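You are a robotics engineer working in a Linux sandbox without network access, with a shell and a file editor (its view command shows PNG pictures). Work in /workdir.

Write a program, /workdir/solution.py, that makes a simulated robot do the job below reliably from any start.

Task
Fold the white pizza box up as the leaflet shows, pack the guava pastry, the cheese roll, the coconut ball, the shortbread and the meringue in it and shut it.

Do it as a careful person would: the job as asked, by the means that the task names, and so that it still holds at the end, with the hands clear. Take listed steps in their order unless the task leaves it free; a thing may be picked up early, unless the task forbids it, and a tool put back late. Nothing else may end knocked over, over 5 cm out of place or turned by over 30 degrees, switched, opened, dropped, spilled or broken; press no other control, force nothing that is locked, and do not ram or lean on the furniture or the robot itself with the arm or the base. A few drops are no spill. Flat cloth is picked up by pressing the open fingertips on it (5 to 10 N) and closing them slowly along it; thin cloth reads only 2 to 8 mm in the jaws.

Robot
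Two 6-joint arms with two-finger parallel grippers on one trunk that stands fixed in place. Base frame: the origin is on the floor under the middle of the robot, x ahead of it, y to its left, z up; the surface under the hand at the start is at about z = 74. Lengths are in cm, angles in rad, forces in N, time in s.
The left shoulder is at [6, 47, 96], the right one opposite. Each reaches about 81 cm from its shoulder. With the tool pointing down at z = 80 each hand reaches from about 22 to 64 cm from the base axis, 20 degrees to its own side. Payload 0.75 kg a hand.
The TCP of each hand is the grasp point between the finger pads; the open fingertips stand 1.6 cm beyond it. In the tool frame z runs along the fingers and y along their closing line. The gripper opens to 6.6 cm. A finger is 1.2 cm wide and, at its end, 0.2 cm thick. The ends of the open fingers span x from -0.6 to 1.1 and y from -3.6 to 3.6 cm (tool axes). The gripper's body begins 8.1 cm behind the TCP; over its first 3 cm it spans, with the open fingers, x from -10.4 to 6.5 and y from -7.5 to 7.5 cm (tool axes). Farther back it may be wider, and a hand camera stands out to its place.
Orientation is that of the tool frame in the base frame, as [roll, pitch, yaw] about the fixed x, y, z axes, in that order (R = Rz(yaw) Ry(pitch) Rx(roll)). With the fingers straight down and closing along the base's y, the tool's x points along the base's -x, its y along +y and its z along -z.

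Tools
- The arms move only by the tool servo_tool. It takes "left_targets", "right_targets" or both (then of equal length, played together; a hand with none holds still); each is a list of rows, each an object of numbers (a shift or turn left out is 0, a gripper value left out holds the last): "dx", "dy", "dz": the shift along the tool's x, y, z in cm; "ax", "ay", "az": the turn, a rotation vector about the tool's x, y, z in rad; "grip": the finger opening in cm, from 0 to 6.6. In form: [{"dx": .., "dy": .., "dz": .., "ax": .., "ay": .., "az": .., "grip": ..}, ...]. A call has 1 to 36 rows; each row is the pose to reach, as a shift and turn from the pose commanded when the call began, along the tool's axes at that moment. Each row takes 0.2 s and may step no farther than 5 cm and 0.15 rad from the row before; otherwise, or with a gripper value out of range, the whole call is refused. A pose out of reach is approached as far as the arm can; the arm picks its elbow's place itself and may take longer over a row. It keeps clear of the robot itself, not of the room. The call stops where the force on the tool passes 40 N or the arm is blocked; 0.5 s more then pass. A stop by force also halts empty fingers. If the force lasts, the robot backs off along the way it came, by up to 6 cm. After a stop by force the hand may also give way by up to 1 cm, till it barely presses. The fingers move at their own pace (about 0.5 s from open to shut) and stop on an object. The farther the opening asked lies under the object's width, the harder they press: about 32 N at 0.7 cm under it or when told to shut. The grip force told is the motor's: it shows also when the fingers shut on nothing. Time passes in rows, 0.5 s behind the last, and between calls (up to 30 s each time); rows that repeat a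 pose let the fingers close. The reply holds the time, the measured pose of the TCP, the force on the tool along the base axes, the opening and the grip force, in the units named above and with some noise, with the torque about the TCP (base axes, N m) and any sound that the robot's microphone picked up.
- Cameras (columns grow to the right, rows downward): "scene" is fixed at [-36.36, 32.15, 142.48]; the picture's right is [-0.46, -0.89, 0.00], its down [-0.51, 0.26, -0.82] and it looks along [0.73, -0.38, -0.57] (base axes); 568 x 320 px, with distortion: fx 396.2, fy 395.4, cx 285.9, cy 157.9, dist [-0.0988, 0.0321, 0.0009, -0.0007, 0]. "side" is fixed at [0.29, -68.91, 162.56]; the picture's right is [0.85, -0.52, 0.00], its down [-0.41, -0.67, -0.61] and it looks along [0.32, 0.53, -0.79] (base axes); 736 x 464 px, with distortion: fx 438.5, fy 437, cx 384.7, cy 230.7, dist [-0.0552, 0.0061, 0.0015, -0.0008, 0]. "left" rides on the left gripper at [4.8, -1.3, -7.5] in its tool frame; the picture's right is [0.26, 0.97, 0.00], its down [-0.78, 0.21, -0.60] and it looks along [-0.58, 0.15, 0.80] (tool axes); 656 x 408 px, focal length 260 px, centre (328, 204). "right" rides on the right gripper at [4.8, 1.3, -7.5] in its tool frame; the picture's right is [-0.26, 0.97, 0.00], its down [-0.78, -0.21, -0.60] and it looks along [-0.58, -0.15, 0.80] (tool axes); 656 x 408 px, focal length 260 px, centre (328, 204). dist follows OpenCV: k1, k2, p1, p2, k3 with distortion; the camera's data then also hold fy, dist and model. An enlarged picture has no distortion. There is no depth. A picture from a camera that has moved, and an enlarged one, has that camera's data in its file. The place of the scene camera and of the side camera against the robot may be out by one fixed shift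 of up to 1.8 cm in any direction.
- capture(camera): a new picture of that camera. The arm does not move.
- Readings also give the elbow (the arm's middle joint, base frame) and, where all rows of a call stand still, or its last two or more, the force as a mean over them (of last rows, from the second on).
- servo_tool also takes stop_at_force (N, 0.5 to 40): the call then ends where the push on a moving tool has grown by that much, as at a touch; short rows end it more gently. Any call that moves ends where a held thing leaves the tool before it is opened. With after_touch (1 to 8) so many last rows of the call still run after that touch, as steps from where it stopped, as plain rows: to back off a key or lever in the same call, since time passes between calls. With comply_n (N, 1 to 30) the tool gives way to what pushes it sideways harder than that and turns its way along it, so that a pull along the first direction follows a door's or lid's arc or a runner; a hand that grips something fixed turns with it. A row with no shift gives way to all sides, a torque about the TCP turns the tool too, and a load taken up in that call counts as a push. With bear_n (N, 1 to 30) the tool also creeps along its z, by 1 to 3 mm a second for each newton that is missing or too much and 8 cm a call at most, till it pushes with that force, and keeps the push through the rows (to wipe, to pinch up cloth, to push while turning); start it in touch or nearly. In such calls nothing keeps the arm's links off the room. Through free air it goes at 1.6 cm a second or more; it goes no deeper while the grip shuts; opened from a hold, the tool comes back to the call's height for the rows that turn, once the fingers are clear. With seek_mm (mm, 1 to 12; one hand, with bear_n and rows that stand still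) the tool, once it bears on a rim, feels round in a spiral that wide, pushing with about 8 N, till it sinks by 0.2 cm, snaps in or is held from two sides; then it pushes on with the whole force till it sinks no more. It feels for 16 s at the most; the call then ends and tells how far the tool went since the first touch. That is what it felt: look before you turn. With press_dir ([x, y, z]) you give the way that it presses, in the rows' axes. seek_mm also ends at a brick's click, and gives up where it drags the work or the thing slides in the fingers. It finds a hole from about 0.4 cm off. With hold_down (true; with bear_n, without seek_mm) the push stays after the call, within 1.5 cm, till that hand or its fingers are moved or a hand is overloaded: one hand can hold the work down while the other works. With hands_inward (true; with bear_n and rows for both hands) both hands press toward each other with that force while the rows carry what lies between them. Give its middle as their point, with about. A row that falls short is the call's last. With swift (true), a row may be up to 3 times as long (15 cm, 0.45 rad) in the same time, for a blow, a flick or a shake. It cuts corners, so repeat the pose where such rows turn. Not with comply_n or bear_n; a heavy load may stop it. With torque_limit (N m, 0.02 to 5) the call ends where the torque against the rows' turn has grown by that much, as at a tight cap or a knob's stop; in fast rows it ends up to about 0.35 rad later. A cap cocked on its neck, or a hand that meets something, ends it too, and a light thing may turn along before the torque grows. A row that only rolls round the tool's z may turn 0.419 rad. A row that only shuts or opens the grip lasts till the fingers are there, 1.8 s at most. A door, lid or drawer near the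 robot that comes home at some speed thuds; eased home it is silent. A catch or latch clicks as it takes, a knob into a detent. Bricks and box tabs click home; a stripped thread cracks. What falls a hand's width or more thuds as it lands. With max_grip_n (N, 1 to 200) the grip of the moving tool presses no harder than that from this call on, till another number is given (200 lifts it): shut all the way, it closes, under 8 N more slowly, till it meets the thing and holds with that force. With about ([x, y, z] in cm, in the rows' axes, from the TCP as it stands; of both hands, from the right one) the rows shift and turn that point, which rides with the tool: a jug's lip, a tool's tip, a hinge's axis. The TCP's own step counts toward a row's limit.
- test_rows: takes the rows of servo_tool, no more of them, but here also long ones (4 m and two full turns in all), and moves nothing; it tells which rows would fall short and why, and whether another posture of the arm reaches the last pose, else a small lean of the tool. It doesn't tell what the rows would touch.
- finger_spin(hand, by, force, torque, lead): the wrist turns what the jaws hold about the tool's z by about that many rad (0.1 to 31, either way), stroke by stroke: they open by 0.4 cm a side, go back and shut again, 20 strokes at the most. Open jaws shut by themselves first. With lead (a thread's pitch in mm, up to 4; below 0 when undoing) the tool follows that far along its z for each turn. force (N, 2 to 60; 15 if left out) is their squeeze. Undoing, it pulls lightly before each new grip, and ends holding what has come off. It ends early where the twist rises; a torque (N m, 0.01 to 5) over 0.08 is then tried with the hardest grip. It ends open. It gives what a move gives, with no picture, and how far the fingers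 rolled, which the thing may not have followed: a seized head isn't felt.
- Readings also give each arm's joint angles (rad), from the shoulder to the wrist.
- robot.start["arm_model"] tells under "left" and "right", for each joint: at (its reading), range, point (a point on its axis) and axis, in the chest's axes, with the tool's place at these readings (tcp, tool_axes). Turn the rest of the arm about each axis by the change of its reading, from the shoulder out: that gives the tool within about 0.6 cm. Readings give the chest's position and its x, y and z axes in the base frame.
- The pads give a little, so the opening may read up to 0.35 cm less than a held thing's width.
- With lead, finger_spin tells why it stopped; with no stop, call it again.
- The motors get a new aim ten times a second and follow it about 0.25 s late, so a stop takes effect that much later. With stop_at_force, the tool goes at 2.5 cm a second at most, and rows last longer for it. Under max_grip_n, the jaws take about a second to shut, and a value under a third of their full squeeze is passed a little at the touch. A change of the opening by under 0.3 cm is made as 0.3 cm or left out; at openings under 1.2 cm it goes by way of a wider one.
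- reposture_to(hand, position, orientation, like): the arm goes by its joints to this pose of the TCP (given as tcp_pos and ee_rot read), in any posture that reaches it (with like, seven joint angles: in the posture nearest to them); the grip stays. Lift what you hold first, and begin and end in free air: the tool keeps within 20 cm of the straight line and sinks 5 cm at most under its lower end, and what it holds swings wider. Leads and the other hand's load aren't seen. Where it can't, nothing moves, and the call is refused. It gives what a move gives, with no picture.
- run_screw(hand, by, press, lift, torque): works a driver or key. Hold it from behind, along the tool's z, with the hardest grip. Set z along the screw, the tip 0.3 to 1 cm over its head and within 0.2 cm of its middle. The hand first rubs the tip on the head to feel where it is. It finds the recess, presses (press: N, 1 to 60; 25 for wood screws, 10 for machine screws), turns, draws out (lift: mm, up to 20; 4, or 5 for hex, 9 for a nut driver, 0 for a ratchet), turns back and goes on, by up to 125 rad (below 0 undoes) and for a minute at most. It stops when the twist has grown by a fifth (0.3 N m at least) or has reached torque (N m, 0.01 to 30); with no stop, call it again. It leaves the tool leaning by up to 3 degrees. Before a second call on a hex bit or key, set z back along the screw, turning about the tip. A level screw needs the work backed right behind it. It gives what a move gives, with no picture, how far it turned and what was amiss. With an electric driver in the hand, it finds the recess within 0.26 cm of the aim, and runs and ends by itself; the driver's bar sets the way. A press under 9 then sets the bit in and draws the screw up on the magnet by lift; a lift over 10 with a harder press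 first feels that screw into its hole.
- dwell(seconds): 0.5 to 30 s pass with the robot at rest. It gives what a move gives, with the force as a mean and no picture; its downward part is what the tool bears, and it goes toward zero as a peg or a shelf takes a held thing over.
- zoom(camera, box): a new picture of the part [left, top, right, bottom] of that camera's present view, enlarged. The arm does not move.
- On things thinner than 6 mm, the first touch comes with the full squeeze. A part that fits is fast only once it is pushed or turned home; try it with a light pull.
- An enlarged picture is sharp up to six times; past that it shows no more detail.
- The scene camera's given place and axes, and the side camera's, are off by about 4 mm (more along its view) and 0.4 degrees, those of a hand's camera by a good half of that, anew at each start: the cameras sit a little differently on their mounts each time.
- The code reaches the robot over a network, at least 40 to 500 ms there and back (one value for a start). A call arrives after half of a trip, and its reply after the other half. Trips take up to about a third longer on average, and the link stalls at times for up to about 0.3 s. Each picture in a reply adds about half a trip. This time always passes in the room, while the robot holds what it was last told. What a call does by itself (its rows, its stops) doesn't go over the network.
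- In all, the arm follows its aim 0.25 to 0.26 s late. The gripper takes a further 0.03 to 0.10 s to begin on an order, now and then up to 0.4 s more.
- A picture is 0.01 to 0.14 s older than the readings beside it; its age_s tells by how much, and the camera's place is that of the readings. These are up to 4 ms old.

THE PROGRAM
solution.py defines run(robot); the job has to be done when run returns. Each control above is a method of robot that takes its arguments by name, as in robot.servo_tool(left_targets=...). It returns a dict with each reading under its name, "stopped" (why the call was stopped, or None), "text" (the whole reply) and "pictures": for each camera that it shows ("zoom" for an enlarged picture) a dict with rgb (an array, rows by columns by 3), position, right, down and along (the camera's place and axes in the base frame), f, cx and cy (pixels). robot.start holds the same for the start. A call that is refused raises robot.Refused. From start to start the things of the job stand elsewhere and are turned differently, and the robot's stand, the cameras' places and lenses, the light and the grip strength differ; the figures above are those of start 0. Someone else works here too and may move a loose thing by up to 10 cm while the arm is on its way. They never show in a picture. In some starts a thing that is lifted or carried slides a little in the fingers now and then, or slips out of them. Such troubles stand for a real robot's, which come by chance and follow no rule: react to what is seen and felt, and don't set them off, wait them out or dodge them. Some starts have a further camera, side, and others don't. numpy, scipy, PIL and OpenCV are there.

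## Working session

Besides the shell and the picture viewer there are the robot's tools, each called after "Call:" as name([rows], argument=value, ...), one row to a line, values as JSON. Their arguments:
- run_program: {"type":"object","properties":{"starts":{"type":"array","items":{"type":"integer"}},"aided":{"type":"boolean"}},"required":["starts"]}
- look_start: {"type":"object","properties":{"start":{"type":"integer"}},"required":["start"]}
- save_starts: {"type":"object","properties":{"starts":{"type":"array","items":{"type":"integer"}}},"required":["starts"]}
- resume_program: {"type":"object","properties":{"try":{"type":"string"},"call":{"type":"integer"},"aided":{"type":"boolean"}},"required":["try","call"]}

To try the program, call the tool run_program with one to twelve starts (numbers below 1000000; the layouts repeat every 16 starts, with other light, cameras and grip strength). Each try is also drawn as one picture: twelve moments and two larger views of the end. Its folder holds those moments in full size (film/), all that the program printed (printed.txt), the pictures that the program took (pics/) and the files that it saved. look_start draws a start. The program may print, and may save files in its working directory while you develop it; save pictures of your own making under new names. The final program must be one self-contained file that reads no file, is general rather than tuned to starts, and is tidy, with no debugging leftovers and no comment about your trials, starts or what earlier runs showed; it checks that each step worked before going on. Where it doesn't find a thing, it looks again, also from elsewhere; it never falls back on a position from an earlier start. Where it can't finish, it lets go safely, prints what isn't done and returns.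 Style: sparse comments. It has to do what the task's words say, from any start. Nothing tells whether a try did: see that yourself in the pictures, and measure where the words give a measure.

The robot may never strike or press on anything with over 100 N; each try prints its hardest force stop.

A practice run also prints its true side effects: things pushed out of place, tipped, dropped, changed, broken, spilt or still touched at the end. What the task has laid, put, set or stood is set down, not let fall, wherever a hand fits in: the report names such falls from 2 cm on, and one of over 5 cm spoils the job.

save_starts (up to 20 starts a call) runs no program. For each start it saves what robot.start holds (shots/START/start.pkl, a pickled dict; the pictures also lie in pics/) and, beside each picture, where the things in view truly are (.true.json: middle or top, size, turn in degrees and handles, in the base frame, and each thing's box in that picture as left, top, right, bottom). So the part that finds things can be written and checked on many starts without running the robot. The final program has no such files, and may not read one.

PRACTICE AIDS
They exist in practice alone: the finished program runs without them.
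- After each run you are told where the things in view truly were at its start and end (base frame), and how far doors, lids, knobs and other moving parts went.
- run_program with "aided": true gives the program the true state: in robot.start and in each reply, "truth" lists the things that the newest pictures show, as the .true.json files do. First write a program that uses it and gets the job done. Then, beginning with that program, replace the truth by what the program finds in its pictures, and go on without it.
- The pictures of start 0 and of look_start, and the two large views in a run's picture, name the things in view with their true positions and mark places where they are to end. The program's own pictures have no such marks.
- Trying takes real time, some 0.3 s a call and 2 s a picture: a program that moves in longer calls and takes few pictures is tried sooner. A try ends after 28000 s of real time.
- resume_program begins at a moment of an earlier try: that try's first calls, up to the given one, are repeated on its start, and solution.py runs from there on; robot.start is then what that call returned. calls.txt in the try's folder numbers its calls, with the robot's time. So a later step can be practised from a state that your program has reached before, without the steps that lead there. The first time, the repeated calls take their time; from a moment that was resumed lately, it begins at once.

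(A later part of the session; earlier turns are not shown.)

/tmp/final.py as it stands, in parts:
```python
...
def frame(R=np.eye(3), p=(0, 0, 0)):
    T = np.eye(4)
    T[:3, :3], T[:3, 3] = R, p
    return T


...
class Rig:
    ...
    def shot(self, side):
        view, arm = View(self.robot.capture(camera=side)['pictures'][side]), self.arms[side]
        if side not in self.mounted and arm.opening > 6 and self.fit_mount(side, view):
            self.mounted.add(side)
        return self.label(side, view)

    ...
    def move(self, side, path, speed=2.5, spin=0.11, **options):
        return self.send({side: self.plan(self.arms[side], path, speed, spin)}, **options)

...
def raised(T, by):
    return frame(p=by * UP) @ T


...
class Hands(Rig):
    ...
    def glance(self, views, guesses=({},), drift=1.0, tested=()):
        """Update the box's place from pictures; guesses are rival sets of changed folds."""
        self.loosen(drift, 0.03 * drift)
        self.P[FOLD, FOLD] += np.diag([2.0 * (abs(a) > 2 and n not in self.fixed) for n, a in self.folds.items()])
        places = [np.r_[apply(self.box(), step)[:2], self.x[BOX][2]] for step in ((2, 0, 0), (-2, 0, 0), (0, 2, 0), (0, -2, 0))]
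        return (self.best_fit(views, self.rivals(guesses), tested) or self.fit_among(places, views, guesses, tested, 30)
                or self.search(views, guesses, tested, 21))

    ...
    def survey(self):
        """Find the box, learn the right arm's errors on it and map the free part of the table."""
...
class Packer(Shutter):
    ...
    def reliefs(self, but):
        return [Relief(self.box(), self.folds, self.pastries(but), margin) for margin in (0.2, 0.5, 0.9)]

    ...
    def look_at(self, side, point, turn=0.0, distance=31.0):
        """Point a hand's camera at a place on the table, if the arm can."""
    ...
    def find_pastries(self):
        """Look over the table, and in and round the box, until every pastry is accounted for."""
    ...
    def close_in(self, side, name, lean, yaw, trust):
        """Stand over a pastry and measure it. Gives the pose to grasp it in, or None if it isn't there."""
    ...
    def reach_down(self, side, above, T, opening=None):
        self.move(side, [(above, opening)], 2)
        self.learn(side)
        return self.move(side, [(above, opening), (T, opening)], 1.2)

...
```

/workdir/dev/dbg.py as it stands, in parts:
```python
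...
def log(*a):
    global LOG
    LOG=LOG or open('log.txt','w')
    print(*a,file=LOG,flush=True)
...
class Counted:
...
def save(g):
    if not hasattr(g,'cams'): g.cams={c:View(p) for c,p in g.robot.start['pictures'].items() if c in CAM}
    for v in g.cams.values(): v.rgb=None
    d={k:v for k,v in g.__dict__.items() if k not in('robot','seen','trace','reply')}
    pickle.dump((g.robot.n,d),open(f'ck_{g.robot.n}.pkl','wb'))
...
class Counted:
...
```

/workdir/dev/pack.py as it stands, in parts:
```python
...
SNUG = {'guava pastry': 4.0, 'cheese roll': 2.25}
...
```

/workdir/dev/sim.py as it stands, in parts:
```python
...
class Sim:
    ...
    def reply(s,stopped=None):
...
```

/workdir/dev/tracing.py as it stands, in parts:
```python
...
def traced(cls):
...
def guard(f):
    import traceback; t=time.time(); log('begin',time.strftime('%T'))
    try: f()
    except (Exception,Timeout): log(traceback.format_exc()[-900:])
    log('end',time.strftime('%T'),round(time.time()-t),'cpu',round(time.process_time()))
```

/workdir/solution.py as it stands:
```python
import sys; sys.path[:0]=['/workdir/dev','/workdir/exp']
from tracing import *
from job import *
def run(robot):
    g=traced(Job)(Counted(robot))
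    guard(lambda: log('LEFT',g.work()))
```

```bash
cd /workdir; sed -n 1,30p dev/pastry.py; for d in runs/063_start*; do echo -n "${d#runs/063_start}: "; awk '/^plan/{n=$2} /^(taken|carried #|down)/{ if(n=="cheese"||n=="guava"){ match($0,/w[0-9.]+\/[0-9]+/); printf "%s.%s %s  ", substr(n,1,1), substr($1,1,1), substr($0,RSTART,RLENGTH)} }' $d/log.txt; echo; done; ls runs/063_start102 | sed 's/[0-9]\+/N/' | sort | uniq -c; cat dev/dbg.py | sed -n 1,75p
```

```text
from scene import *

FOOT = 0.4
# name: (width, length, corner radius, (height, inset) of its outlines, colour)
PASTRIES = {'guava pastry': (4.8, 4.8, 0.5, ((0, 0.05), (1.0, 0), (1.7, 0.5), (2.1, 1.3)), 'golden'),
            'cheese roll': (2.9, 6.7, 1.2, ((0, 0.5), (0.5, 0.1), (1.0, 0), (1.7, 0.3), (2.2, 1.1)), 'golden'),
            'coconut ball': (3.8, 3.8, 1.9, ((0, 0.6), (0.6, 0.1), (1.2, 0), (1.9, 0.2), (2.5, 0.7), (2.9, 1.5)), 'golden'),
            'shortbread': (5.2, 5.2, 2.6, ((0, 0.05), (1.1, 0.05), (1.5, 0.3)), 'golden'),
            'meringue': (4.2, 4.2, 2.1, ((0, 0.3), (0.6, 0.05), (1.4, 0.5), (3.0, 2.0)), 'pink')}
COMPASS = np.array([(np.cos(a), np.sin(a)) for a in (np.arange(24) + 0.5) * np.pi / 12])


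def pastry_points(name, place):
    width, length, radius, outlines, _ = PASTRIES[name]
    half, rings = np.array([width, length]) / 2, []
    for z, inset in outlines:
        r = max(radius - inset, 0)
        rings.append(np.c_[np.sign(COMPASS) * (half - inset - r) + r * COMPASS, np.full(len(COMPASS), z)])
    return apply(frame(rv(UP * place[2]), (*place[:2], TABLE + FOOT)), np.vstack(rings))


def pastry_body(name, place):
    """Points all round a pastry's lower part, along its straight sides too."""
    rings = pastry_points(name, place).reshape(-1, len(COMPASS), 3)[:3]
    ends = len(COMPASS) // 4
    sides = np.linspace(rings[:, ends - 1::ends], np.roll(rings, -1, 1)[:, ends - 1::ends], 8)[1:-1]
    return np.vstack([rings.reshape(-1, 3), sides.reshape(-1, 3)])


def tints(view):
100: c.t w2.48/3  c.d w2.48/3  g.t w4.19/3  g.d w4.19/3  
101: c.t w2.48/3  c.d w2.48/3  g.t w4.16/3  g.d w4.15/4  
102: c.t w2.28/0  g.t w4.16/3  g.d w4.16/2  c.t w2.16/1  c.t w2.07/2  c.d w2.07/2  c.t w2.19/1  c.t w2.21/1  c.t w2.23/0  c.t w2.07/2  c.t w2.07/2  c.d w2.07/2  
103: c.t w2.36/4  c.d w2.38/4  g.t w4.01/4  g.d w4.01/4  
108: c.t w2.38/4  c.d w2.38/4  g.t w4.29/2  g.d w4.29/2  
109: c.t w2.35/5  c.d w2.34/5  g.t w4.22/3  g.d w4.22/2  
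110: g.t w4.51/2  c.t w2.51/3  c.d w2.51/3  g.t w4.18/3  g.d w4.18/2  
111: c.t w2.52/2  c.d w2.52/2  g.t w4.33/2  g.d w4.33/2  
96: c.t w2.50/3  c.d w2.48/3  g.t w4.22/3  g.d w4.22/2  
97: g.t w4.29/2  g.d w4.29/1  c.t w2.54/2  c.d w2.54/2  
98: c.t w2.34/5  c.d w2.34/4  g.t w4.14/3  g.d w4.17/3  
99: c.t w2.58/2  c.d w2.58/2  g.t w4.19/3  g.d w4.19/3  
      1 calls.txt
    178 ck_N.pkl
      1 film
      1 film.png
      1 log.txt
     99 look_N.pkl
      1 pics
      1 printed.txt
      1 solution.py
from rig import *
import pickle
from PIL import Image
np.set_printoptions(precision=2,suppress=True,linewidth=200)
NAMES={'front wall':'front','wall top':'top','inner wall':'inner','back wall':'back','lid':'lid','lid flap':'flap','left side':'side+','right side':'side-','left front ear':'fear+','right front ear':'fear-','left back ear':'bear+','right back ear':'bear-','left lid wing':'wing+','right lid wing':'wing-'}
def tbox(truth):
    for t in truth:
        if t['name']=='white pizza box': return np.array([*t['centre'][:2],np.radians((t['yaw']%360)-180)]),t['centre'][2],t['tilt']
    return None
def tfolds(truth): return {NAMES[t['name'][16:]]:t['now'] for t in truth if 'now' in t and t['name'][16:] in NAMES}
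def draw(view,pose,folds={},k=1):
    im=cv2.resize(view.rgb,None,fx=k,fy=k,interpolation=cv2.INTER_CUBIC)
    idx,loc,uv,n,kind=visible_edges(view,pose,folds)
    for p,c in zip(uv,kind): cv2.circle(im,(int((p[0]+.5)*k*8-4),int((p[1]+.5)*k*8-4)),6,[(255,0,0),(0,0,255),(255,0,255)][c],-1,cv2.LINE_AA,3)
    return im
LOG=None
def log(*a):
    global LOG
    LOG=LOG or open('log.txt','w')
    print(*a,file=LOG,flush=True)
def state(g,tag='',side='right'):
    tr=g.reply.get('truth',[]); b=tbox(tr); B=g.box(); a=g.arms[side]
    log(f'{tag:10s} t={g.reply["clock"]:.0f} tip',apply(inv(B),a.pose()[:3,3]),'err',B[:3,:3].T@g.error(side)[:3],'F',B[:3,:3].T@a.force,'w',a.opening,g.reply[side+'_grip_force'],
        'box',b and (b[0][:2],round(np.degrees(b[0][2])),b[1],b[2]),{k:v for k,v in tfolds(tr).items() if abs(v)>0.5},[l for l in g.reply['text'].split('\n') if 'sound' in l or 'heard' in l or 'click' in l] or '')
def snap(g,cam,at,half=16,name=None):
    v=View(g.robot.start['pictures'][cam]) if not hasattr(g,'cams') else g.cams[cam]
    p=apply(g.box(),at); u=v.project(v.pose,p); r=v.K[0,0]*half/np.linalg.norm(p-v.pose[:3,3]); ry=r*v.h/v.w
    return g.robot.zoom(camera=cam,box=[int(max(0,u[0]-r)),int(max(0,u[1]-ry)),int(min(v.w,u[0]+r)),int(min(v.h,u[1]+ry))])
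def hand(g,p,yaw=0,tilt=(0,0,0)):
    return g.box()@frame(rv(np.radians(tilt))@rv([0,0,np.radians(yaw)])@DOWN,p)
def calibrate(g,truth):
    g.x[BOX]=tbox(truth)[0]
    for k,(p,yaw,tilt) in enumerate((([0,-4,18],0,(0,0,0)),([-2,-12,12],90,(0,0,0)),([-6,0,8],90,(10,25,0)),([4,8,9],-90,(-15,-15,0)),([-4,-4,8],0,(0,0,0)))):
        g.travel('right',hand(g,p,yaw,tilt),6.6)
        v=g.picture('right')
        if k==0: log('mount',g.fit_mount('right',v),g.x[6:9])
        ok=g.look('right',v); f=g.seen[1]
        log(ok,f['count'],round(f['share'],2),round(f['surprise'],1),'dq',np.degrees(g.x[:6]),g.x[6:9],g.x[14:15],g.x[BOX],'qerr',np.degrees(g.arms['right'].q-g.arms['right'].aim),g.arms['right'].way,g.error('right')[:3])

class Counted:
    def __init__(s,robot,n=0): s._r=robot; s.n=n; s.start=robot.start; s.Refused=robot.Refused
    def __getattr__(s,k):
        f=getattr(s._r,k)
        def call(**kw):
            s.n+=1
            return f(**kw)
        return call
def ckpt(g,name):
    d={k:v for k,v in g.__dict__.items() if k not in('robot','seen')}
    d.setdefault('cams',{c:View(p) for c,p in g.robot.start['pictures'].items() if c in CAM})
    pickle.dump((g.robot.n,d),open(f'ck_{name}.pkl','wb')); log('CKPT',name,'call',g.robot.n)
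def restore(robot,run,name,cls=None):
    import glob
    n,d=pickle.load(open(glob.glob(f'/workdir/runs/{run}*/ck_{name}.pkl')[0],'rb'))
    cls=cls or Rig; g=cls.__new__(cls); g.__dict__.update(d); g.robot=Counted(robot,n); g.store(g.x,g.P); return g
def state(g,tag='',side='right'):
    tr=g.reply.get('truth',[]); b=tbox(tr); B=g.box(); a=g.arms[side]; T=inv(B)@a.pose()
    known={'clock','chest position','chest axes'}
    extra=[l for l in g.reply['text'].split('\n') if not l.startswith(('left_','right_','clock','chest','right joints','left joints'))]
    log(f'{tag:9s} #{getattr(g.robot,"n",0)} tips',apply(T,[0,a.opening/2,0]),apply(T,[0,-a.opening/2,0]),'err',(B[:3,:3].T@g.error(side)[:3]).round(1),'F',(B[:3,:3].T@a.force).round(0),'w',a.opening,g.reply[side+'_grip_force'],
        'box',b and (*b[0][:2].tolist(),round(np.degrees(b[0][2])),b[1],b[2]),{k:round(v,1) for k,v in tfolds(tr).items() if abs(v)>0.25},extra or '')
def state(g,tag='',side='right'):
    tr=g.reply.get('truth',[]); b=tbox(tr); B=g.box(); a=g.arms[side]; T=inv(B)@a.pose()
    extra=[l[:70] for l in g.reply['text'].split('\n') if not l.startswith(('left_','right_','clock','chest','right joints','left joints','stops so far'))]
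    log(f'{tag:9s} #{getattr(g.robot,"n",0)} t{g.reply["clock"]:.0f} tips',apply(T,[0.,a.opening/2,0]),apply(T,[0.,-a.opening/2,0]),'err',(B[:3,:3].T@g.error(side)[:3]).round(1),'F',(B[:3,:3].T@a.force).round(0),'w',a.opening,g.reply[side+'_grip_force'],
        'box',b and (*b[0][:2].tolist(),round(np.degrees(b[0][2])),b[1],b[2]),{k:round(v,1) for k,v in tfolds(tr).items() if abs(v)>0.25},extra or '')
def pinch(g,c,u,a,w,back=0.5,z=0.28,grip=None,yaw=None,roll=0):
    """inner tip 'back' behind crease point c, outward direction u, tilt a"""
    u=np.array([*u,0.]); R=rv(np.cross(u,UP)*np.radians(a))
    p=np.array([*c,z])-back*u+R@u*w/2
    yaw=(0 if abs(u[1])>0.5 else 90) if yaw is None else yaw
    return g.box()@frame(R@rv(u*np.radians(roll))@rv([0,0,np.radians(yaw)])@DOWN,p),w if grip is None else grip
def sync(g):
    b=tbox(g.reply.get('truth',[]))
    if b: g.x[BOX][:2]=b[0][:2]+g.off if hasattr(g,'off') else b[0][:2]
```

```bash
cd /workdir; cat runs/060_start86/solution.py; cat runs/060_start86/log.txt | cut -c1-200 | head -50; ls runs/063_start102/pics | sed -n 60,75p; sed -n 350,358p runs/063_start102/calls.txt
```

```text
import sys; sys.path[:0]=['/workdir/dev','/workdir/exp']
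from tracing import *
from job import *
def test(g):
    g.survey(); g.find_pastries()
    for k in range(3):
      for name in ('cheese roll','guava pastry'):
        for lean in LEANS:
            side,picks=next(((s,p) for s in ('left','right') for p in [g.picks(s,name,lean,g.reliefs(name))] if p),(None,None))
            if picks: break
        g.use(side); arm=g.arms[side]; width=PASTRIES[name][0]
        T=g.close_in(side,name,lean,min(picks,key=picks.get),True)
        if T is None: continue
        shutting = [*np.linspace(width + 1.4, SNUG[name], 7), *[None] * 6]
        def say(t): log(name[:3],t,arm.opening,g.reply[side+'_grip_force'],g.reply['stopped'] or '')
        if k==0:
            P=arm.pose(arm.aim); g.move(side, [(P, w) for w in shutting], max_grip_n=GENTLE); say('empty'); g.move(side,[(raised(P,1),None)]); say('empty')
        g.reach_down(side, T @ frame(p=[0, 0, -3.5]), T, min(WIDE, width + 1.8))
        g.move(side, [(T, w) for w in shutting], max_grip_n=GENTLE); say('taken')
        g.move(side, [(raised(T, 1), None), (raised(T, CARRYING), None)], 1.5); say('up')
        log(name[:3],'held',g.set_down(side,T))
def run(robot):
    g=traced(Job)(Counted(robot))
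    guard(lambda: test(g))
begin 20:26:22
   ok r #3 n285 s0.98 u0 at(39.6 -26.4 6.1) off(0.0 0.0 0.0) 
   ok r #5 n229 s1.00 u4 at(39.7 -26.8 2.8) off(0.0 0.0 0.0) 
survey    #5 t9 r (-0.5 -4.2 21.9) (-1.1 -10.7 21.8) e(-0.2 -0.1 -0.2) F(1 0 3) w6.59/0  
   ok r #7 n273 s1.00 u3 at(39.9 -26.8 2.5) off(0.0 0.0 0.0) 
survey    #7 t13 r (-2.1 -13.2 16.7) (4.5 -13.5 16.7) e(-0.1 0.3 -0.2) F(-6 -1 -1) w6.59/0  
   ok r #9 n120 s1.00 u1 at(39.9 -26.8 2.5) off(0.0 0.0 0.0) 
survey    #9 t16 r (-9.3 3.0 12.3) (-3.3 2.9 9.7) e(-0.1 0.2 -0.0) F(-6 -3 1) w6.59/0  
   ok r #11 n425 s0.98 u1 at(39.9 -26.9 2.3) off(0.0 0.0 0.0) 
survey    #11 t24 r (7.9 14.2 16.7) (1.5 14.3 15.1) e(0.4 -0.1 -0.1) F(-6 -7 -1) w6.59/0  
   ok r #13 n126 s1.00 u3 at(39.9 -26.9 2.4) off(0.0 0.0 0.0) 
survey    #13 t28 r (-1.9 10.0 9.9) (-2.2 3.4 9.9) e(0.0 0.0 -0.1) F(6 4 -1) w6.59/0  
   spot l #16 coc (50.6 3.7 0) m0.06 | sho (47.6 11.5 0) m0.06 | gua (59.5 4.0 9) m0.12 | che (58.2 12.2 96) m0.09
   spot l #18 sho (47.6 11.0 0) m0.04 | coc (51.0 3.1 0) m0.03 | gua (59.8 3.6 9) m0.10 | che (58.5 11.9 99) m0.08
   spot l #20 sho (47.9 11.5 0) m0.09 | gua (60.0 3.9 3) m0.19 | che (58.8 12.1 99) m0.10 | coc (51.1 3.6 0) m0.06 | mer (42.3 3.3 0) m0.13
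   spot l #22 che (58.0 10.2 99) m0.07
   spot l #24 gua (57.5 2.3 6) m0.16
   spot l #26 sho (59.7 1.6 0) m0.29
   spot l #28 
   spot l #30 
che taken 2.21 0.0 
che up 2.21 0.0 
down      #36 t72 l (19.8 37.5 0.8) (19.6 35.3 0.8) e(-0.1 0.1 -0.2) F(-7 6 2) w2.21/0  
che held False
   spot l #39 gua (59.5 1.4 6) m0.18 | che (54.6 10.5 93) m0.10
   spot l #41 che (54.8 11.1 93) m0.07
   spot l #43 che (54.6 10.7 93) m0.08
che taken 2.37 3.8 
che up 2.37 3.8 
down      #49 t94 l (16.3 38.1 0.9) (16.3 35.8 0.9) e(-0.1 0.0 -0.0) F(-5 5 5) w2.37/3  
che held True
   spot l #52 
   spot l #54 
   spot l #56 gua (59.7 0.6 6) m0.27
gua taken 4.19 2.6 
gua up 4.19 2.7 
down      #62 t118 l (21.9 29.2 1.3) (20.7 25.2 1.3) e(0.2 -0.1 0.1) F(-5 6 2) w4.19/3  
gua held True
end 20:28:56 155 cpu 9
111_right.png
113_right.json
113_right.png
118_right.json
118_right.png
120_right.json
120_right.png
125_right.json
125_right.png
127_right.json
127_right.png
131_right.json
131_right.png
134_right.json
134_right.png
138_right.json
350 948.0 s servo_tool
351 948.2 s capture
352 949.5 s servo_tool
353 951.2 s servo_tool
354 955.5 s servo_tool
355 956.7 s servo_tool
356 959.0 s servo_tool
357 961.9 s servo_tool
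358 962.1 s capture
```

```bash
cd /workdir; cat dev/rig.py
```

```text
from paint import *
import re
import time

FOLDS = [n for n in PANELS if n != 'base']
CAL = {'right': slice(0, 15), 'left': slice(15, 30)}
BOX, FOLD = slice(30, 33), slice(33, 33 + len(FOLDS))


def sample(img, uv):
    uv = uv.astype(np.float32)
    return cv2.remap(img, uv[..., 0], uv[..., 1], cv2.INTER_LINEAR, borderMode=cv2.BORDER_REPLICATE)


def finger_edges(opening):
    rows = []
    a, b = np.array([0.8, opening / 2 + 0.015, 1.6]), np.array([-0.21, opening / 2 + 0.015, 1.6])
    for s in (1, -1):
        for p, d, u in ((a, b - a, np.linspace(0.25, 0.75, 6)),
                        (b, [-1.747, 0.471, -5], np.linspace(0.08, 0.85, 14)),
                        (a + [0, 0.15, 0], [0.989, 2.234, -5], np.linspace(0.08, 0.6, 12))):
            rows.append(np.c_[p + np.outer(u, d), np.tile(d, (len(u), 1))] * [1, s, 1, 1, s, 1])
    return np.vstack(rows)


def finger_mask(view, mount, opening, loaded=False):
    mask = np.zeros((view.h, view.w), np.uint8)
    if loaded:
        uv = view.project(mount, [(x, y * opening / 2, z) for x in (-3, 3.6) for y in (-1, 1) for z in (-0.8, 2)])
        cv2.fillConvexPoly(mask, cv2.convexHull(uv.astype(np.int32)), 1)
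    for s in (1, -1):
        pts = [(x, s * (opening / 2 + y), z) for z, xs, ys in
               ((1.6, (-0.21, 0.8), (0, 0.2)), (-3.0, (-1.85, 1.75), (0.4, 2.3)),
                (-5.0, (-2.7, 2.5), (0.6, 3.1)), (-7.5, (-2.7, 2.0), (0.6, 3.1)))
               for x in xs for y in ys]
        uv = np.clip(view.project(mount, pts), -3000, 3000)
        cv2.fillConvexPoly(mask, cv2.convexHull(uv.astype(np.int32)), 1)
    return cv2.dilate(mask, np.ones((7, 7), np.uint8))


class Edges:
    """Edge strengths of a picture along given normals."""

    def __init__(self, view):
        rgb = cv2.GaussianBlur(view.rgb.astype(np.float32), (0, 0), 0.7)
        white = rgb.min(2)
        top = np.percentile(white, 98)
        self.view = view
        self.white = (white / top).astype(np.float32)
        dark = (rgb.max(2) < 0.3 * top).astype(np.uint8)
        dark = cv2.morphologyEx(dark, cv2.MORPH_OPEN, np.ones((7, 7), np.uint8))
        self.hidden = np.float32(view.hidden | cv2.dilate(dark, np.ones((3, 3), np.uint8)))

    def profile(self, uv, n, kind, reach):
        s = np.arange(-reach - 2, reach + 2.01, 0.5)
        pts = uv[:, None] + s[None, :, None] * n[:, None]
        w = sample(self.white, pts)
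        inner, outer = w[:, 2:-6], w[:, 6:-2]
        g = (inner - outer) / np.maximum(np.maximum(inner, outer), 0.4)
        g = np.where(kind[:, None] == 0, g, abs(g) * 2)
        seen = (sample(self.hidden, pts[:, 4:-4]) < 0.1) & self.view.inside(pts[:, 4:-4])
        return s[4:-4], np.where(seen & (w[:, :-8] > 0.3), np.minimum(g, 0.35) + 0.05 * g, 0)

    def match(self, uv, n, kind, reach):
        s, g = self.profile(uv, n, kind, reach)
        k = np.clip((g * np.exp(-0.5 * (s / reach) ** 2)).argmax(1), 1, len(s) - 2)
        r = np.arange(len(k))
        wide = sample(self.white, uv[:, None] + (s[k][:, None] + np.arange(-2.5, 2.6, 0.5))[..., None] * n[:, None])
        slope = wide[:, :-1] - wide[:, 1:]
        slope = np.maximum(slope * np.sign(slope[:, 3:7].sum(1))[:, None], 0) ** 2 + 1e-9
        off = s[k] + slope @ np.arange(-2.25, 2.3, 0.5) / slope.sum(1)
        return off, g[r, k] > 0.08


class Rig:
    def __init__(self, robot):
        self.robot = robot
        self.arms = {s: Arm(s, robot.start) for s in CAL}
        self.x = np.zeros(FOLD.stop)
        arm = [0.02, 0.01, 0.01, 0.06, 0.06, 0.06] + [0.2] * 3 + [0.004] * 3
        self.P = np.diag(np.square(arm + [0.01, 0.01, 0.3] + arm + [1.0, 1.0, 0.3] + [1.5, 1.5, 0.05] + [0.1] * len(FOLDS)))
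        self.reply = robot.start
        self.load = None
        self.clicks = 0
        self.mounted = set()

    def box(self, x=None):
        bx, by, turn = (self.x if x is None else x)[BOX]
        return frame(rv([0, 0, turn]), [bx, by, TABLE])

    @property
    def folds(self):
        return dict(zip(FOLDS, self.x[FOLD]))

    def expect(self, name, angle, spread):
        i = FOLD.start + FOLDS.index(name)
        self.x[i] = angle
        self.P[i, :] = self.P[:, i] = 0
        self.P[i, i] = spread ** 2

    def loosen(self, shift, turn):
        self.P[BOX, BOX] += np.diag([shift, shift, turn]) ** 2

    def store(self, x, P):
        self.x, self.P = x, (P + P.T) / 2
        for s, arm in self.arms.items():
            arm.cal = x[CAL[s]]

    def eye(self, view, x):
        return inv(self.box(x)) @ self.arms[view.side].camera(x[CAL[view.side]], view.q)

    def camera(self, view):
        return self.box() @ self.eye(view, self.x)

    def shot(self, side):
        view, arm = View(self.robot.capture(camera=side)['pictures'][side]), self.arms[side]
        if side not in self.mounted and arm.opening > 6 and self.fit_mount(side, view):
            self.mounted.add(side)
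        return self.label(side, view)

    def label(self, side, view):
        arm = self.arms[side]
        view.side, view.q = side, arm.q.copy()
        view.hidden = finger_mask(view, nudge(MOUNT[side], arm.cal[6:12]), arm.opening, self.load == side)
        view.edges, view.evidence = Edges(view), Evidence(view)
        return view

    def fit_mount(self, side, view):
        arm, part = self.arms[side], slice(CAL[side].start + 6, CAL[side].start + 12)
        E = finger_edges(arm.opening)
        value = cv2.GaussianBlur(view.rgb.astype(np.float32).max(2), (0, 0), 0.6)
        d, prior = self.x[part].copy(), np.linalg.inv(self.P[part, part])
        for reach in (16, 8, 4, 3):
            def pixels(d, pts=E[:, :3]):
                return view.project(nudge(MOUNT[side], d), pts)
            uv = pixels(d)
            t = pixels(d, E[:, :3] + 0.01 * E[:, 3:]) - uv
            n = np.c_[t[:, 1], -t[:, 0]] / np.linalg.norm(t, axis=1)[:, None]
            core = np.repeat(pixels(d, [[0, s * (arm.opening / 2 + 0.5), -1] for s in (1, -1)]), len(E) // 2, 0)
            n *= np.sign(((uv - core) * n).sum(1))[:, None]
            s = np.arange(-reach - 1, reach + 1.01, 0.25)
            p = sample(value, uv[:, None] + s[None, :, None] * n[:, None])
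            g = np.where(p[:, :-8] < 110, p[:, 8:] - p[:, :-8], 0)
            ok = (g.max(1) > 30) & view.inside(uv)
            target = uv + s[4:-4][g.argmax(1)][:, None] * n
            for _ in range(3):
                e = ((pixels(d) - target) * n).sum(1)
                J = np.stack([((pixels(d + h) - pixels(d)) * n).sum(1) / 1e-4 for h in 1e-4 * np.eye(6)], 1)
                scale = max(0.6, reach / 5)
                w = ok / (scale ** 2 + e ** 2) * 0.3
                H = J.T @ (J * w[:, None]) + prior
                d = d - np.linalg.solve(H, J.T @ (w * e) + prior @ (d - self.x[part]))
        if (ok & (abs(e) < 1)).sum() < 30:
            return False
        self.x[part] = d
        self.P[part, part] = np.linalg.inv(H) + np.diag([0.03] * 3 + [0.0] * 3) ** 2
        self.store(self.x, self.P)
        return True

    def fit(self, views, guess, P, reaches):
        """Fit the box to pictures, from a guess; gives the new state, its covariance and how well it matches."""
        k, eyes = 6 * len(views), [self.eye(v, self.x) for v in views]
        m = k + len(FOLDS)

        def offsets(x):
            return np.concatenate([gap(e, self.eye(v, x)) for e, v in zip(eyes, views)])

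        def unpack(y, i):
            return nudge(eyes[i], y[6 * i:6 * i + 6]), dict(zip(FOLDS, guess[FOLD] + y[k:]))

        G = np.zeros((m, len(self.x)))
        G[k:, FOLD] = np.eye(len(FOLDS))
        for i in np.r_[CAL[views[0].side], BOX]:
            G[:k, i] = offsets(self.x + 1e-5 * (np.arange(len(self.x)) == i)) / 1e-5
        S = G @ P @ G.T + np.diag(([0.04] * 3 + [0.0015] * 3) * len(views) + [0.3] * len(FOLDS)) ** 2
        prior, y = np.linalg.inv(S), np.r_[offsets(guess), np.zeros(len(FOLDS))]
        free = [j for j in range(k, m) if S[j, j] > 0.5]

        def measure(i, view, reach):
            index, local, uv, n, kind = visible_edges(view, *unpack(y, i))
            if len(index) < 10:
                return np.zeros((0, m + 2))
            off, found = view.edges.match(uv, n, kind, reach)

            def misfit(y):
                pose, folds = unpack(y, i)
                return ((view.project(pose, place_samples(panel_frames(folds), index, local)) - uv) * n).sum(1) - off

            e, J = misfit(y), np.zeros((len(uv), m))
            for j in [*range(6 * i, 6 * i + 6), *free]:
                J[:, j] = (misfit(y + 1e-4 * np.eye(m)[j]) - e) / 1e-4
            return np.c_[e, found * np.where(kind == 0, 0.3, 0.15), J]

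        for reach in reaches:
            rows = np.vstack([measure(i, view, reach) for i, view in enumerate(views)])
            if not len(rows):
                return None
            e, trust, J = rows[:, 0], rows[:, 1], rows[:, 2:]
            scale, step = max(0.7, reach / 4), np.zeros(m)
            for _ in range(5):
                w = trust / (1 + ((e + J @ step) / scale) ** 2) ** 2 / scale ** 2
                H = J.T @ (J * w[:, None]) + prior
                step = -np.linalg.solve(H, J.T @ (w * e) + prior @ y)
            y, e = y + step, e + J @ step
        gain, surprise, folds = P @ G.T @ prior, y @ prior @ y, unpack(y, 0)[1]
        poses = [unpack(y, i)[0] for i in range(len(views))]
        scores, shares, missing = zip(*(v.evidence.weigh(Canvas(v).add(pose, folds)) for v, pose in zip(views, poses)))
        return dict(x=np.r_[self.x[:FOLD.start], guess[FOLD]] + gain @ y, P=P - gain @ (S - np.linalg.inv(H)) @ gain.T, before=P,
                    score=sum(scores) - 3 * surprise, share=np.mean(shares), missing=sum(missing, []), surprise=surprise,
                    count=((trust > 0) & (abs(e) < 1.5)).sum(), poses=poses, folds=folds)

    def plan(self, arm, path, speed=2.5, spin=0.11):
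        """Rows of joint angles, opening and push through (pose, opening[, push]) points."""
        rows, q, last, grip, push = [], arm.aim, arm.pose(arm.aim), arm.grip, arm.push
        for T, opening, *more in path:
            d = gap(last, T)
            load = more[0] if more else np.zeros(6)
            opening = grip if opening is None else opening
            n = max(1, int(np.ceil(max(np.linalg.norm(d[:3]) / speed, np.linalg.norm(d[3:]) / spin,
                                       np.linalg.norm((load - push)[:3]) / 7) - 0.01)))
            u0 = 0.0
            for end in np.arange(1, n + 1) / n:
                while u0 < end:
                    u = end
                    ahead, miss = arm.solve(nudge(last, d * u), q)
                    parts = np.ceil(abs(ahead - q).max() / (1.6 * spin))
                    if parts > 1:
                        u = u0 + (end - u0) / parts
                        ahead, miss = arm.solve(nudge(last, d * u), q)
                    if miss > 0.1 or not arm.allows(ahead) or len(rows) > 400:
                        raise OutOfReach(f'{arm.side} hand: {T[:3, 3].round(1)}')
                    q, u0 = ahead, u
                    rows.append((q, grip + (opening - grip) * u, push + (load - push) * u))
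            last, grip, push = T, opening, load
        return rows

    def targets(self, arm, rows):
        """Rows for the robot, each joint led by its friction band and by the push wanted."""
        out, before = [], np.eye(4)
        for q, grip, push in rows:
            lead = arm.lead(q, push)
            arm.way = np.clip(arm.way + (q + lead - arm.aim - arm.led) / np.radians(0.15), -1, 1)
            T = arm.chain(q + lead + arm.bias + arm.band * arm.way)[0]
            arm.aim, arm.grip, arm.push, arm.led = q, grip, push, lead
            step = gap(before, inv(arm.sent) @ T)
            before = nudge(before, step / max(1.0, np.linalg.norm(step[:3]) / 4.9, np.linalg.norm(step[3:]) / 0.147))
            out.append(dict(zip(('dx', 'dy', 'dz', 'ax', 'ay', 'az', 'grip'), map(float, [*gap(np.eye(4), before), np.clip(grip, 0, 6.6)]))))
        return out + out[-1:], arm.sent @ before

    def send(self, plans, onward=True, **options):
        """Play joint rows. A stop relaxes both arms; if card merely slid out of the jaws, they go on."""
        first, total = 0, max(len(p) for p in plans.values())
        while first < total:
            holds = {s: [(a.aim, a.grip, a.push)] * 2 for s, a in self.arms.items() if s not in plans and a.push.any()}
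            calls = {s: self.targets(self.arms[s], [rows[min(k, len(rows) - 1)] for k in range(first, min(first + 34, total))])
                     for s, rows in plans.items()}
            self.reply = self.robot.servo_tool(**{s + '_targets': c[0] for s, c in calls.items()}, **options)
            self.clicks += self.reply['text'].count('click')
            for side, arm in self.arms.items():
                arm.read(self.reply)
                arm.sent = calls[side][1] if side in calls else arm.sent
            if not self.reply['stopped'] and 'out of reach' not in self.reply['text']:
                first += 34
                continue
            for side in self.arms if self.reply['stopped'] else plans:
                self.arms[side].settle()
            slid = re.search(r'row (\d+) .*held thing left', self.reply['text'])
            if slid and holds:
                self.send(holds)
            if not (slid and onward):
                return False
            first = max(first + 1, min(first + int(slid[1]), first + 34, total - 2))
        return True

    def move(self, side, path, speed=2.5, spin=0.11, **options):
        return self.send({side: self.plan(self.arms[side], path, speed, spin)}, **options)

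    def route(self, side, poses, opening=None, straight=True):
        """Straight lines or the joints' own arcs through free air, the wrist turning within its range."""
        arm = self.arms[side]
        path, q = [], arm.aim
        for T in poses:
            goal = arm.posture(T)
            if goal is None:
                raise OutOfReach(f'{side} hand: {T[:3, 3].round(1)}')
            p0 = arm.pose(q)[:3, 3]
            n = int(abs(goal - q)[3:].max() / 0.5 if straight else abs(goal - q).max() / 0.1) + 1
            for u in np.arange(1, n + 1) / n:
                P = arm.pose(q + u * (goal - q))
                path.append((frame(P[:3, :3], p0 + u * (T[:3, 3] - p0)) if straight else P, opening))
            q = goal
        return path

    def travel(self, side, poses, opening=None, speed=3.8):
        arm = self.arms[side]
        try:
            rows = self.plan(arm, self.route(side, poses, opening), speed, 0.125)
        except OutOfReach:
            rows = self.plan(arm, self.route(side, poses, opening, False), speed, 0.125)
        ok = self.send({side: rows})
        if ok:
            self.learn(side)
        return ok

    def learn(self, side):
        """In free air, what is left between aim and reading is the servo's own error."""
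        arm = self.arms[side]
        for j in range(6):
            h = np.array([1.0, arm.way[j]])
            P = arm.doubt[j] + np.diag(np.radians([0.08, 0.02]) ** 2)
            gain = P @ h / (h @ P @ h + np.radians(0.12) ** 2)
            arm.bias[j], arm.band[j] = [arm.bias[j], arm.band[j]] + gain * (arm.aim[j] - arm.q[j])
            arm.doubt[j] = P - np.outer(gain, h @ P)
        arm.band = np.clip(arm.band, 0.001, 0.02)

    def error(self, side):
        arm = self.arms[side]
        return gap(arm.pose(arm.aim), arm.pose())


class OutOfReach(Exception):
    pass
```

```bash
cd /workdir; ls runs/063_start102/pics | grep -E "^(349|351|358|400|402|451|453|476)_.*png"; python3 - <<'EOF'
from PIL import Image
import glob
fs=[glob.glob(f'runs/063_start102/pics/{n}_*.png')[0] for n in (349,351,400,402)]
ims=[Image.open(f).convert('RGB') for f in fs]
W,H=ims[0].size
o=Image.new('RGB',(2*W,2*H))
for i,im in enumerate(ims): o.paste(im,((i%2)*W,(i//2)*H))
o.save('v.png')
EOF
```

```text
351_right.pngTraceback (most recent call last):
  File "<stdin>", line 3, in <module>
IndexError: list index out of range
```

View /workdir/v.png

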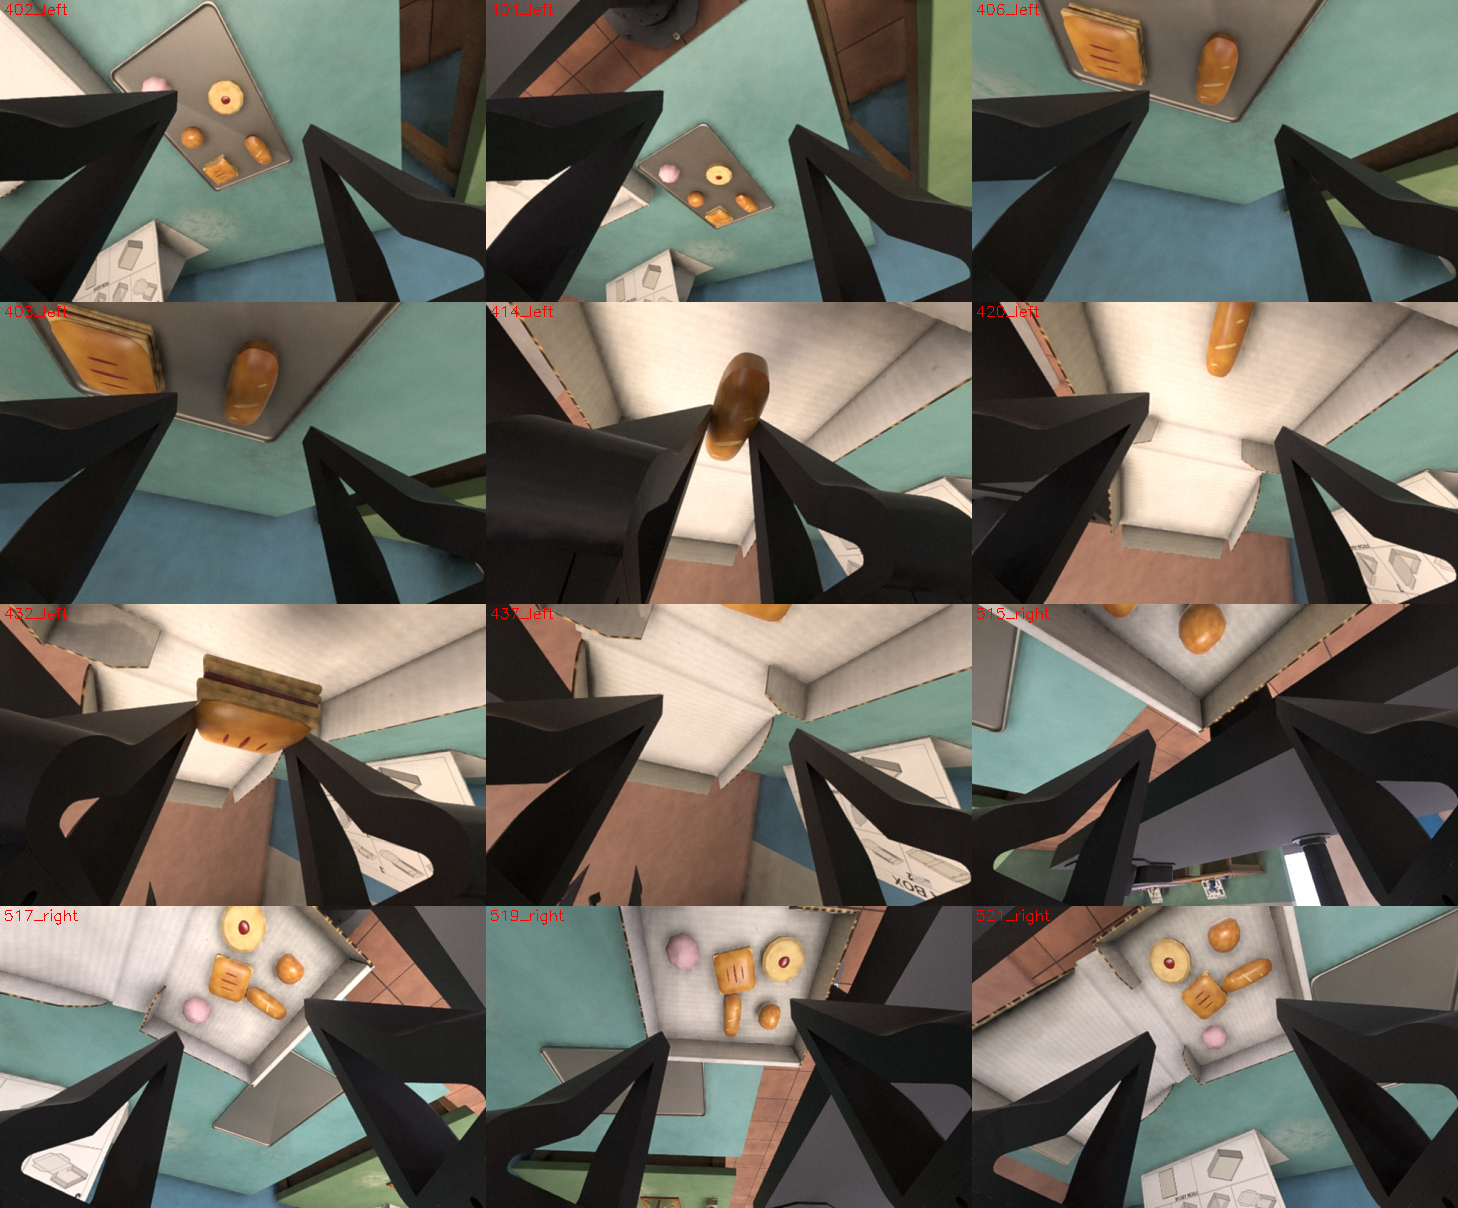

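```bash
cd /workdir; ls runs/063_start102/pics | grep png | sort -n | tail -62 | tr '\n' ' '; grep -n "#3[45][0-9]" runs/063_start102/log.txt | cut -c1-60; sed -n 340,360p runs/063_start102/calls.txt | tr '\n' ';'
```

```text
393_left.png 395_left.png 397_left.png 399_left.png 401_left.png 408_left.png 410_left.png 412_left.png 414_left.png 416_left.png 418_left.png 420_left.png 423_left.png 429_left.png 434_left.png 436_left.png 438_left.png 444_left.png 449_left.png 452_left.png 454_left.png 460_left.png 462_left.png 464_left.png 470_left.png 475_left.png 477_left.png 479_left.png 481_left.png 484_left.png 487_right.png 489_right.png 495_right.png 496_left.png 501_right.png 504_left.png 506_left.png 517_left.png 519_left.png 521_left.png 523_left.png 525_left.png 528_right.png 530_right.png 537_left.png 540_right.png 542_right.png 550_left.png 553_right.png 555_right.png 562_left.png 565_right.png 567_right.png 575_left.png 578_right.png 580_right.png 586_right.png 591_right.png 593_right.png 595_right.png 597_left.png 616_right.png 209:   ok l #341 n436 s0.86 u1 at(33.4 -15.7 -0.0) off(0.5 -
210:   spot l #343 sho (47.5 8.9 0) m0.12 e(0.3 -0.1) | gua 
211:   spot l #345 sho (47.4 9.0 0) m0.11 e(0.2 0.0) | gua (
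212:   spot l #347 gua (59.9 0.7 3) m0.16 e(0.7 -0.4) | coc 
213:plan cheese roll ('left', 25) 366 270 [ 33.4 -12.2] #347
214:   spot l #349 che (58.1 9.4 96) m0.09 e(0.1 -0.1) | gua
215:   spot l #351 che (58.0 9.4 96) m0.11 e(-0.0 -0.1)
216:taken     #355 t957 l (24.6 26.4 0.8) (24.8 24.2 0.8) e(
217:   spot l #358 che (58.2 9.5 96) m0.18 e(0.4 -0.2) | coc
218:plan guava pastry ('left', 43) 296 300 [ 32.  -19.2] #35
340 932.7 s servo_tool;341 932.8 s capture;342 936.1 s servo_tool;343 936.2 s capture;344 938.5 s servo_tool;345 938.7 s capture;346 941.1 s servo_tool;347 941.3 s capture;348 946.3 s servo_tool;349 946.5 s capture;350 948.0 s servo_tool;351 948.2 s capture;352 949.5 s servo_tool;353 951.2 s servo_tool;354 955.5 s servo_tool;355 956.7 s servo_tool;356 959.0 s servo_tool;357 961.9 s servo_tool;358 962.1 s capture;359 965.7 s servo_tool;360 965.9 s capture;
```

```bash
cd /workdir; python3 - <<'EOF'
import pickle,cv2,glob,numpy as np
fs=sorted(glob.glob('runs/063_start102/pics/*_left.png'),key=lambda f:int(f.split('/')[-1][:3]))
print([f.split('/')[-1][:3] for f in fs])
ims=[cv2.imread(f'runs/063_start102/pics/{n}_left.png') for n in (399,401,452,454)]
cv2.imwrite('v.png',np.vstack([np.hstack(ims[:2]),np.hstack(ims[2:])]))
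EOF
```

```text
['000', '220', '222', '225', '227', '229', '231', '391', '393', '395', '397', '399', '401', '408', '410', '412', '414', '416', '418', '420', '423', '429', '434', '436', '438', '444', '449', '452', '454', '460', '462', '464', '470', '475', '477', '479', '481', '484', '496', '504', '506', '517', '519', '521', '523', '525', '537', '550', '562', '575', '597']
```

View /workdir/v.png

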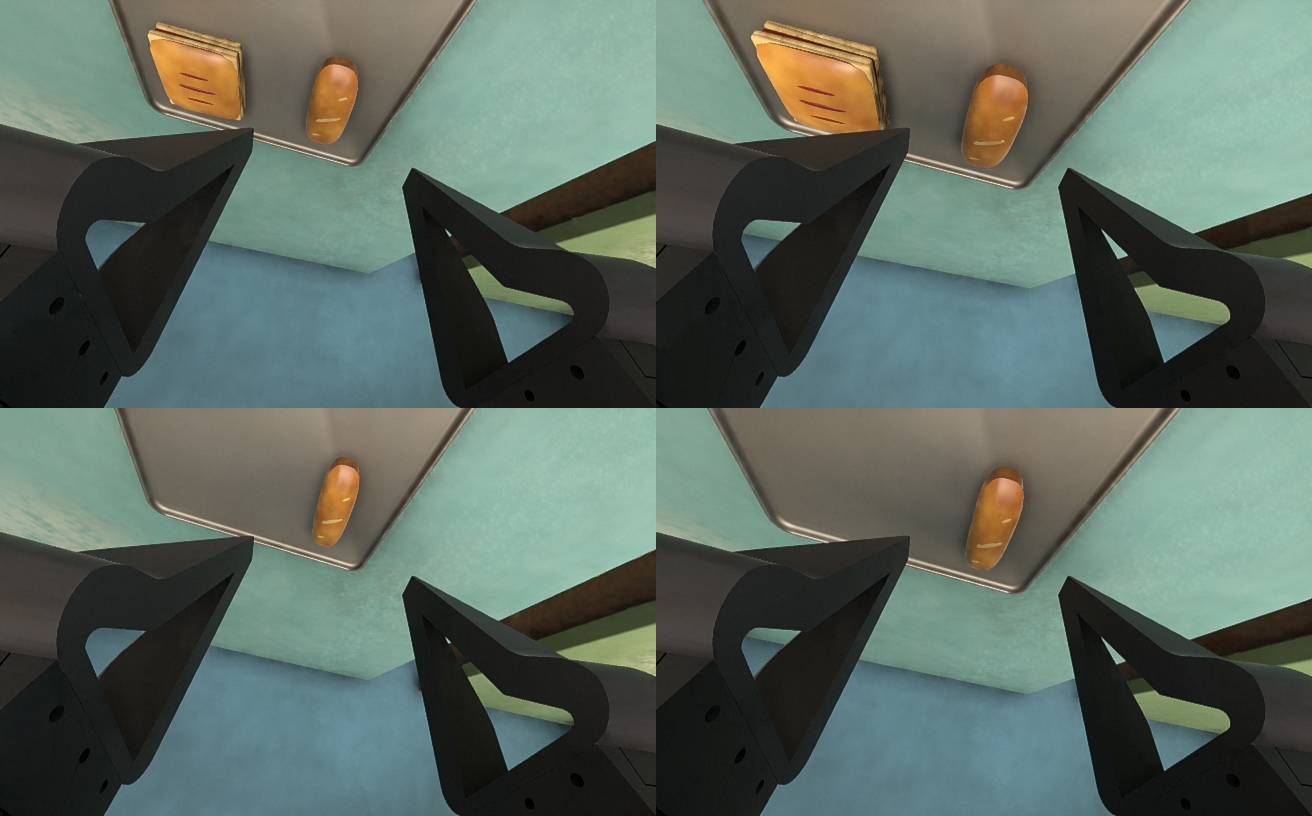

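```bash
cd /workdir; cat > exp/grip.py <<'EOF'
import sys; sys.path[:0]=['/workdir/dev','/workdir/exp']
from tracing import *
from job import *
def test(g):
    g.survey()
    if g.look_at('left', g.x[BOX][:2]+[0,12], distance=25): g.glance([g.shot('left')], drift=0.05)
    g.find_pastries()
    for name in ('cheese roll','guava pastry'):
        for lean in (25,31,37,43,18):
            side,picks=next(((s,p) for s in ('left','right') for p in [g.picks(s,name,lean,g.reliefs(name))] if p),(None,None))
            if picks: break
        g.use(side); arm=g.arms[side]; width=PASTRIES[name][0]
        T=g.close_in(side,name,lean,min(picks,key=picks.get),True)
        if T is None: continue
        log(name,side,lean,min(picks,key=picks.get))
        W=min(WIDE,width+1.8)
        g.reach_down(side, T @ frame(p=[0, 0, -3.5]), T, W)
        F=lambda: '%.2f/%.1f'%(arm.opening,g.reply[side+'_grip_force'])
        def steps(G,start):
            out=[]
            for w in np.arange(start,width-1.3,-0.31):
                g.move(side,[(T,w)]*(3 if not out else 1),max_grip_n=G); out.append(F())
                if g.reply[side+'_grip_force']>0.8: break
            return ' '.join(out[-2:])
        def ramp(G,n): g.move(side,[(T,w) for w in [*np.linspace(width+1.4,SNUG[name],n),*[None]*6]],max_grip_n=G); return F()
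        def shut(G): g.move(side,[(T,0)]*14,max_grip_n=G); return F()
        for tag,f in (('steps1.5',lambda k:steps(1.5,width+0.4+0.06*k)),('steps3',lambda k:steps(3,width+0.4+0.06*k)),('ramp1',lambda k:ramp(1,7)),('ramp2',lambda k:ramp(2,7)),('slow2',lambda k:ramp(2,20)),('shut1',lambda k:shut(1)),('shut2',lambda k:shut(2)),('ramp3',lambda k:ramp(3,7)),('shut3',lambda k:shut(3))):
            out=[]
            for k in range(5):
                out.append(f(k)); g.move(side,[(T,W)]*3)
            log(' ',tag,' | '.join(out))
        g.move(side,[(raised(T,8),W)])
def run(robot):
    T=traced(Job); T.note=lambda *a:None; T.note_seen=lambda *a:None
    g=T(Counted(robot))
    guard(lambda: test(g))
EOF
cp exp/grip.py solution.py
```

```text
(no output)
```

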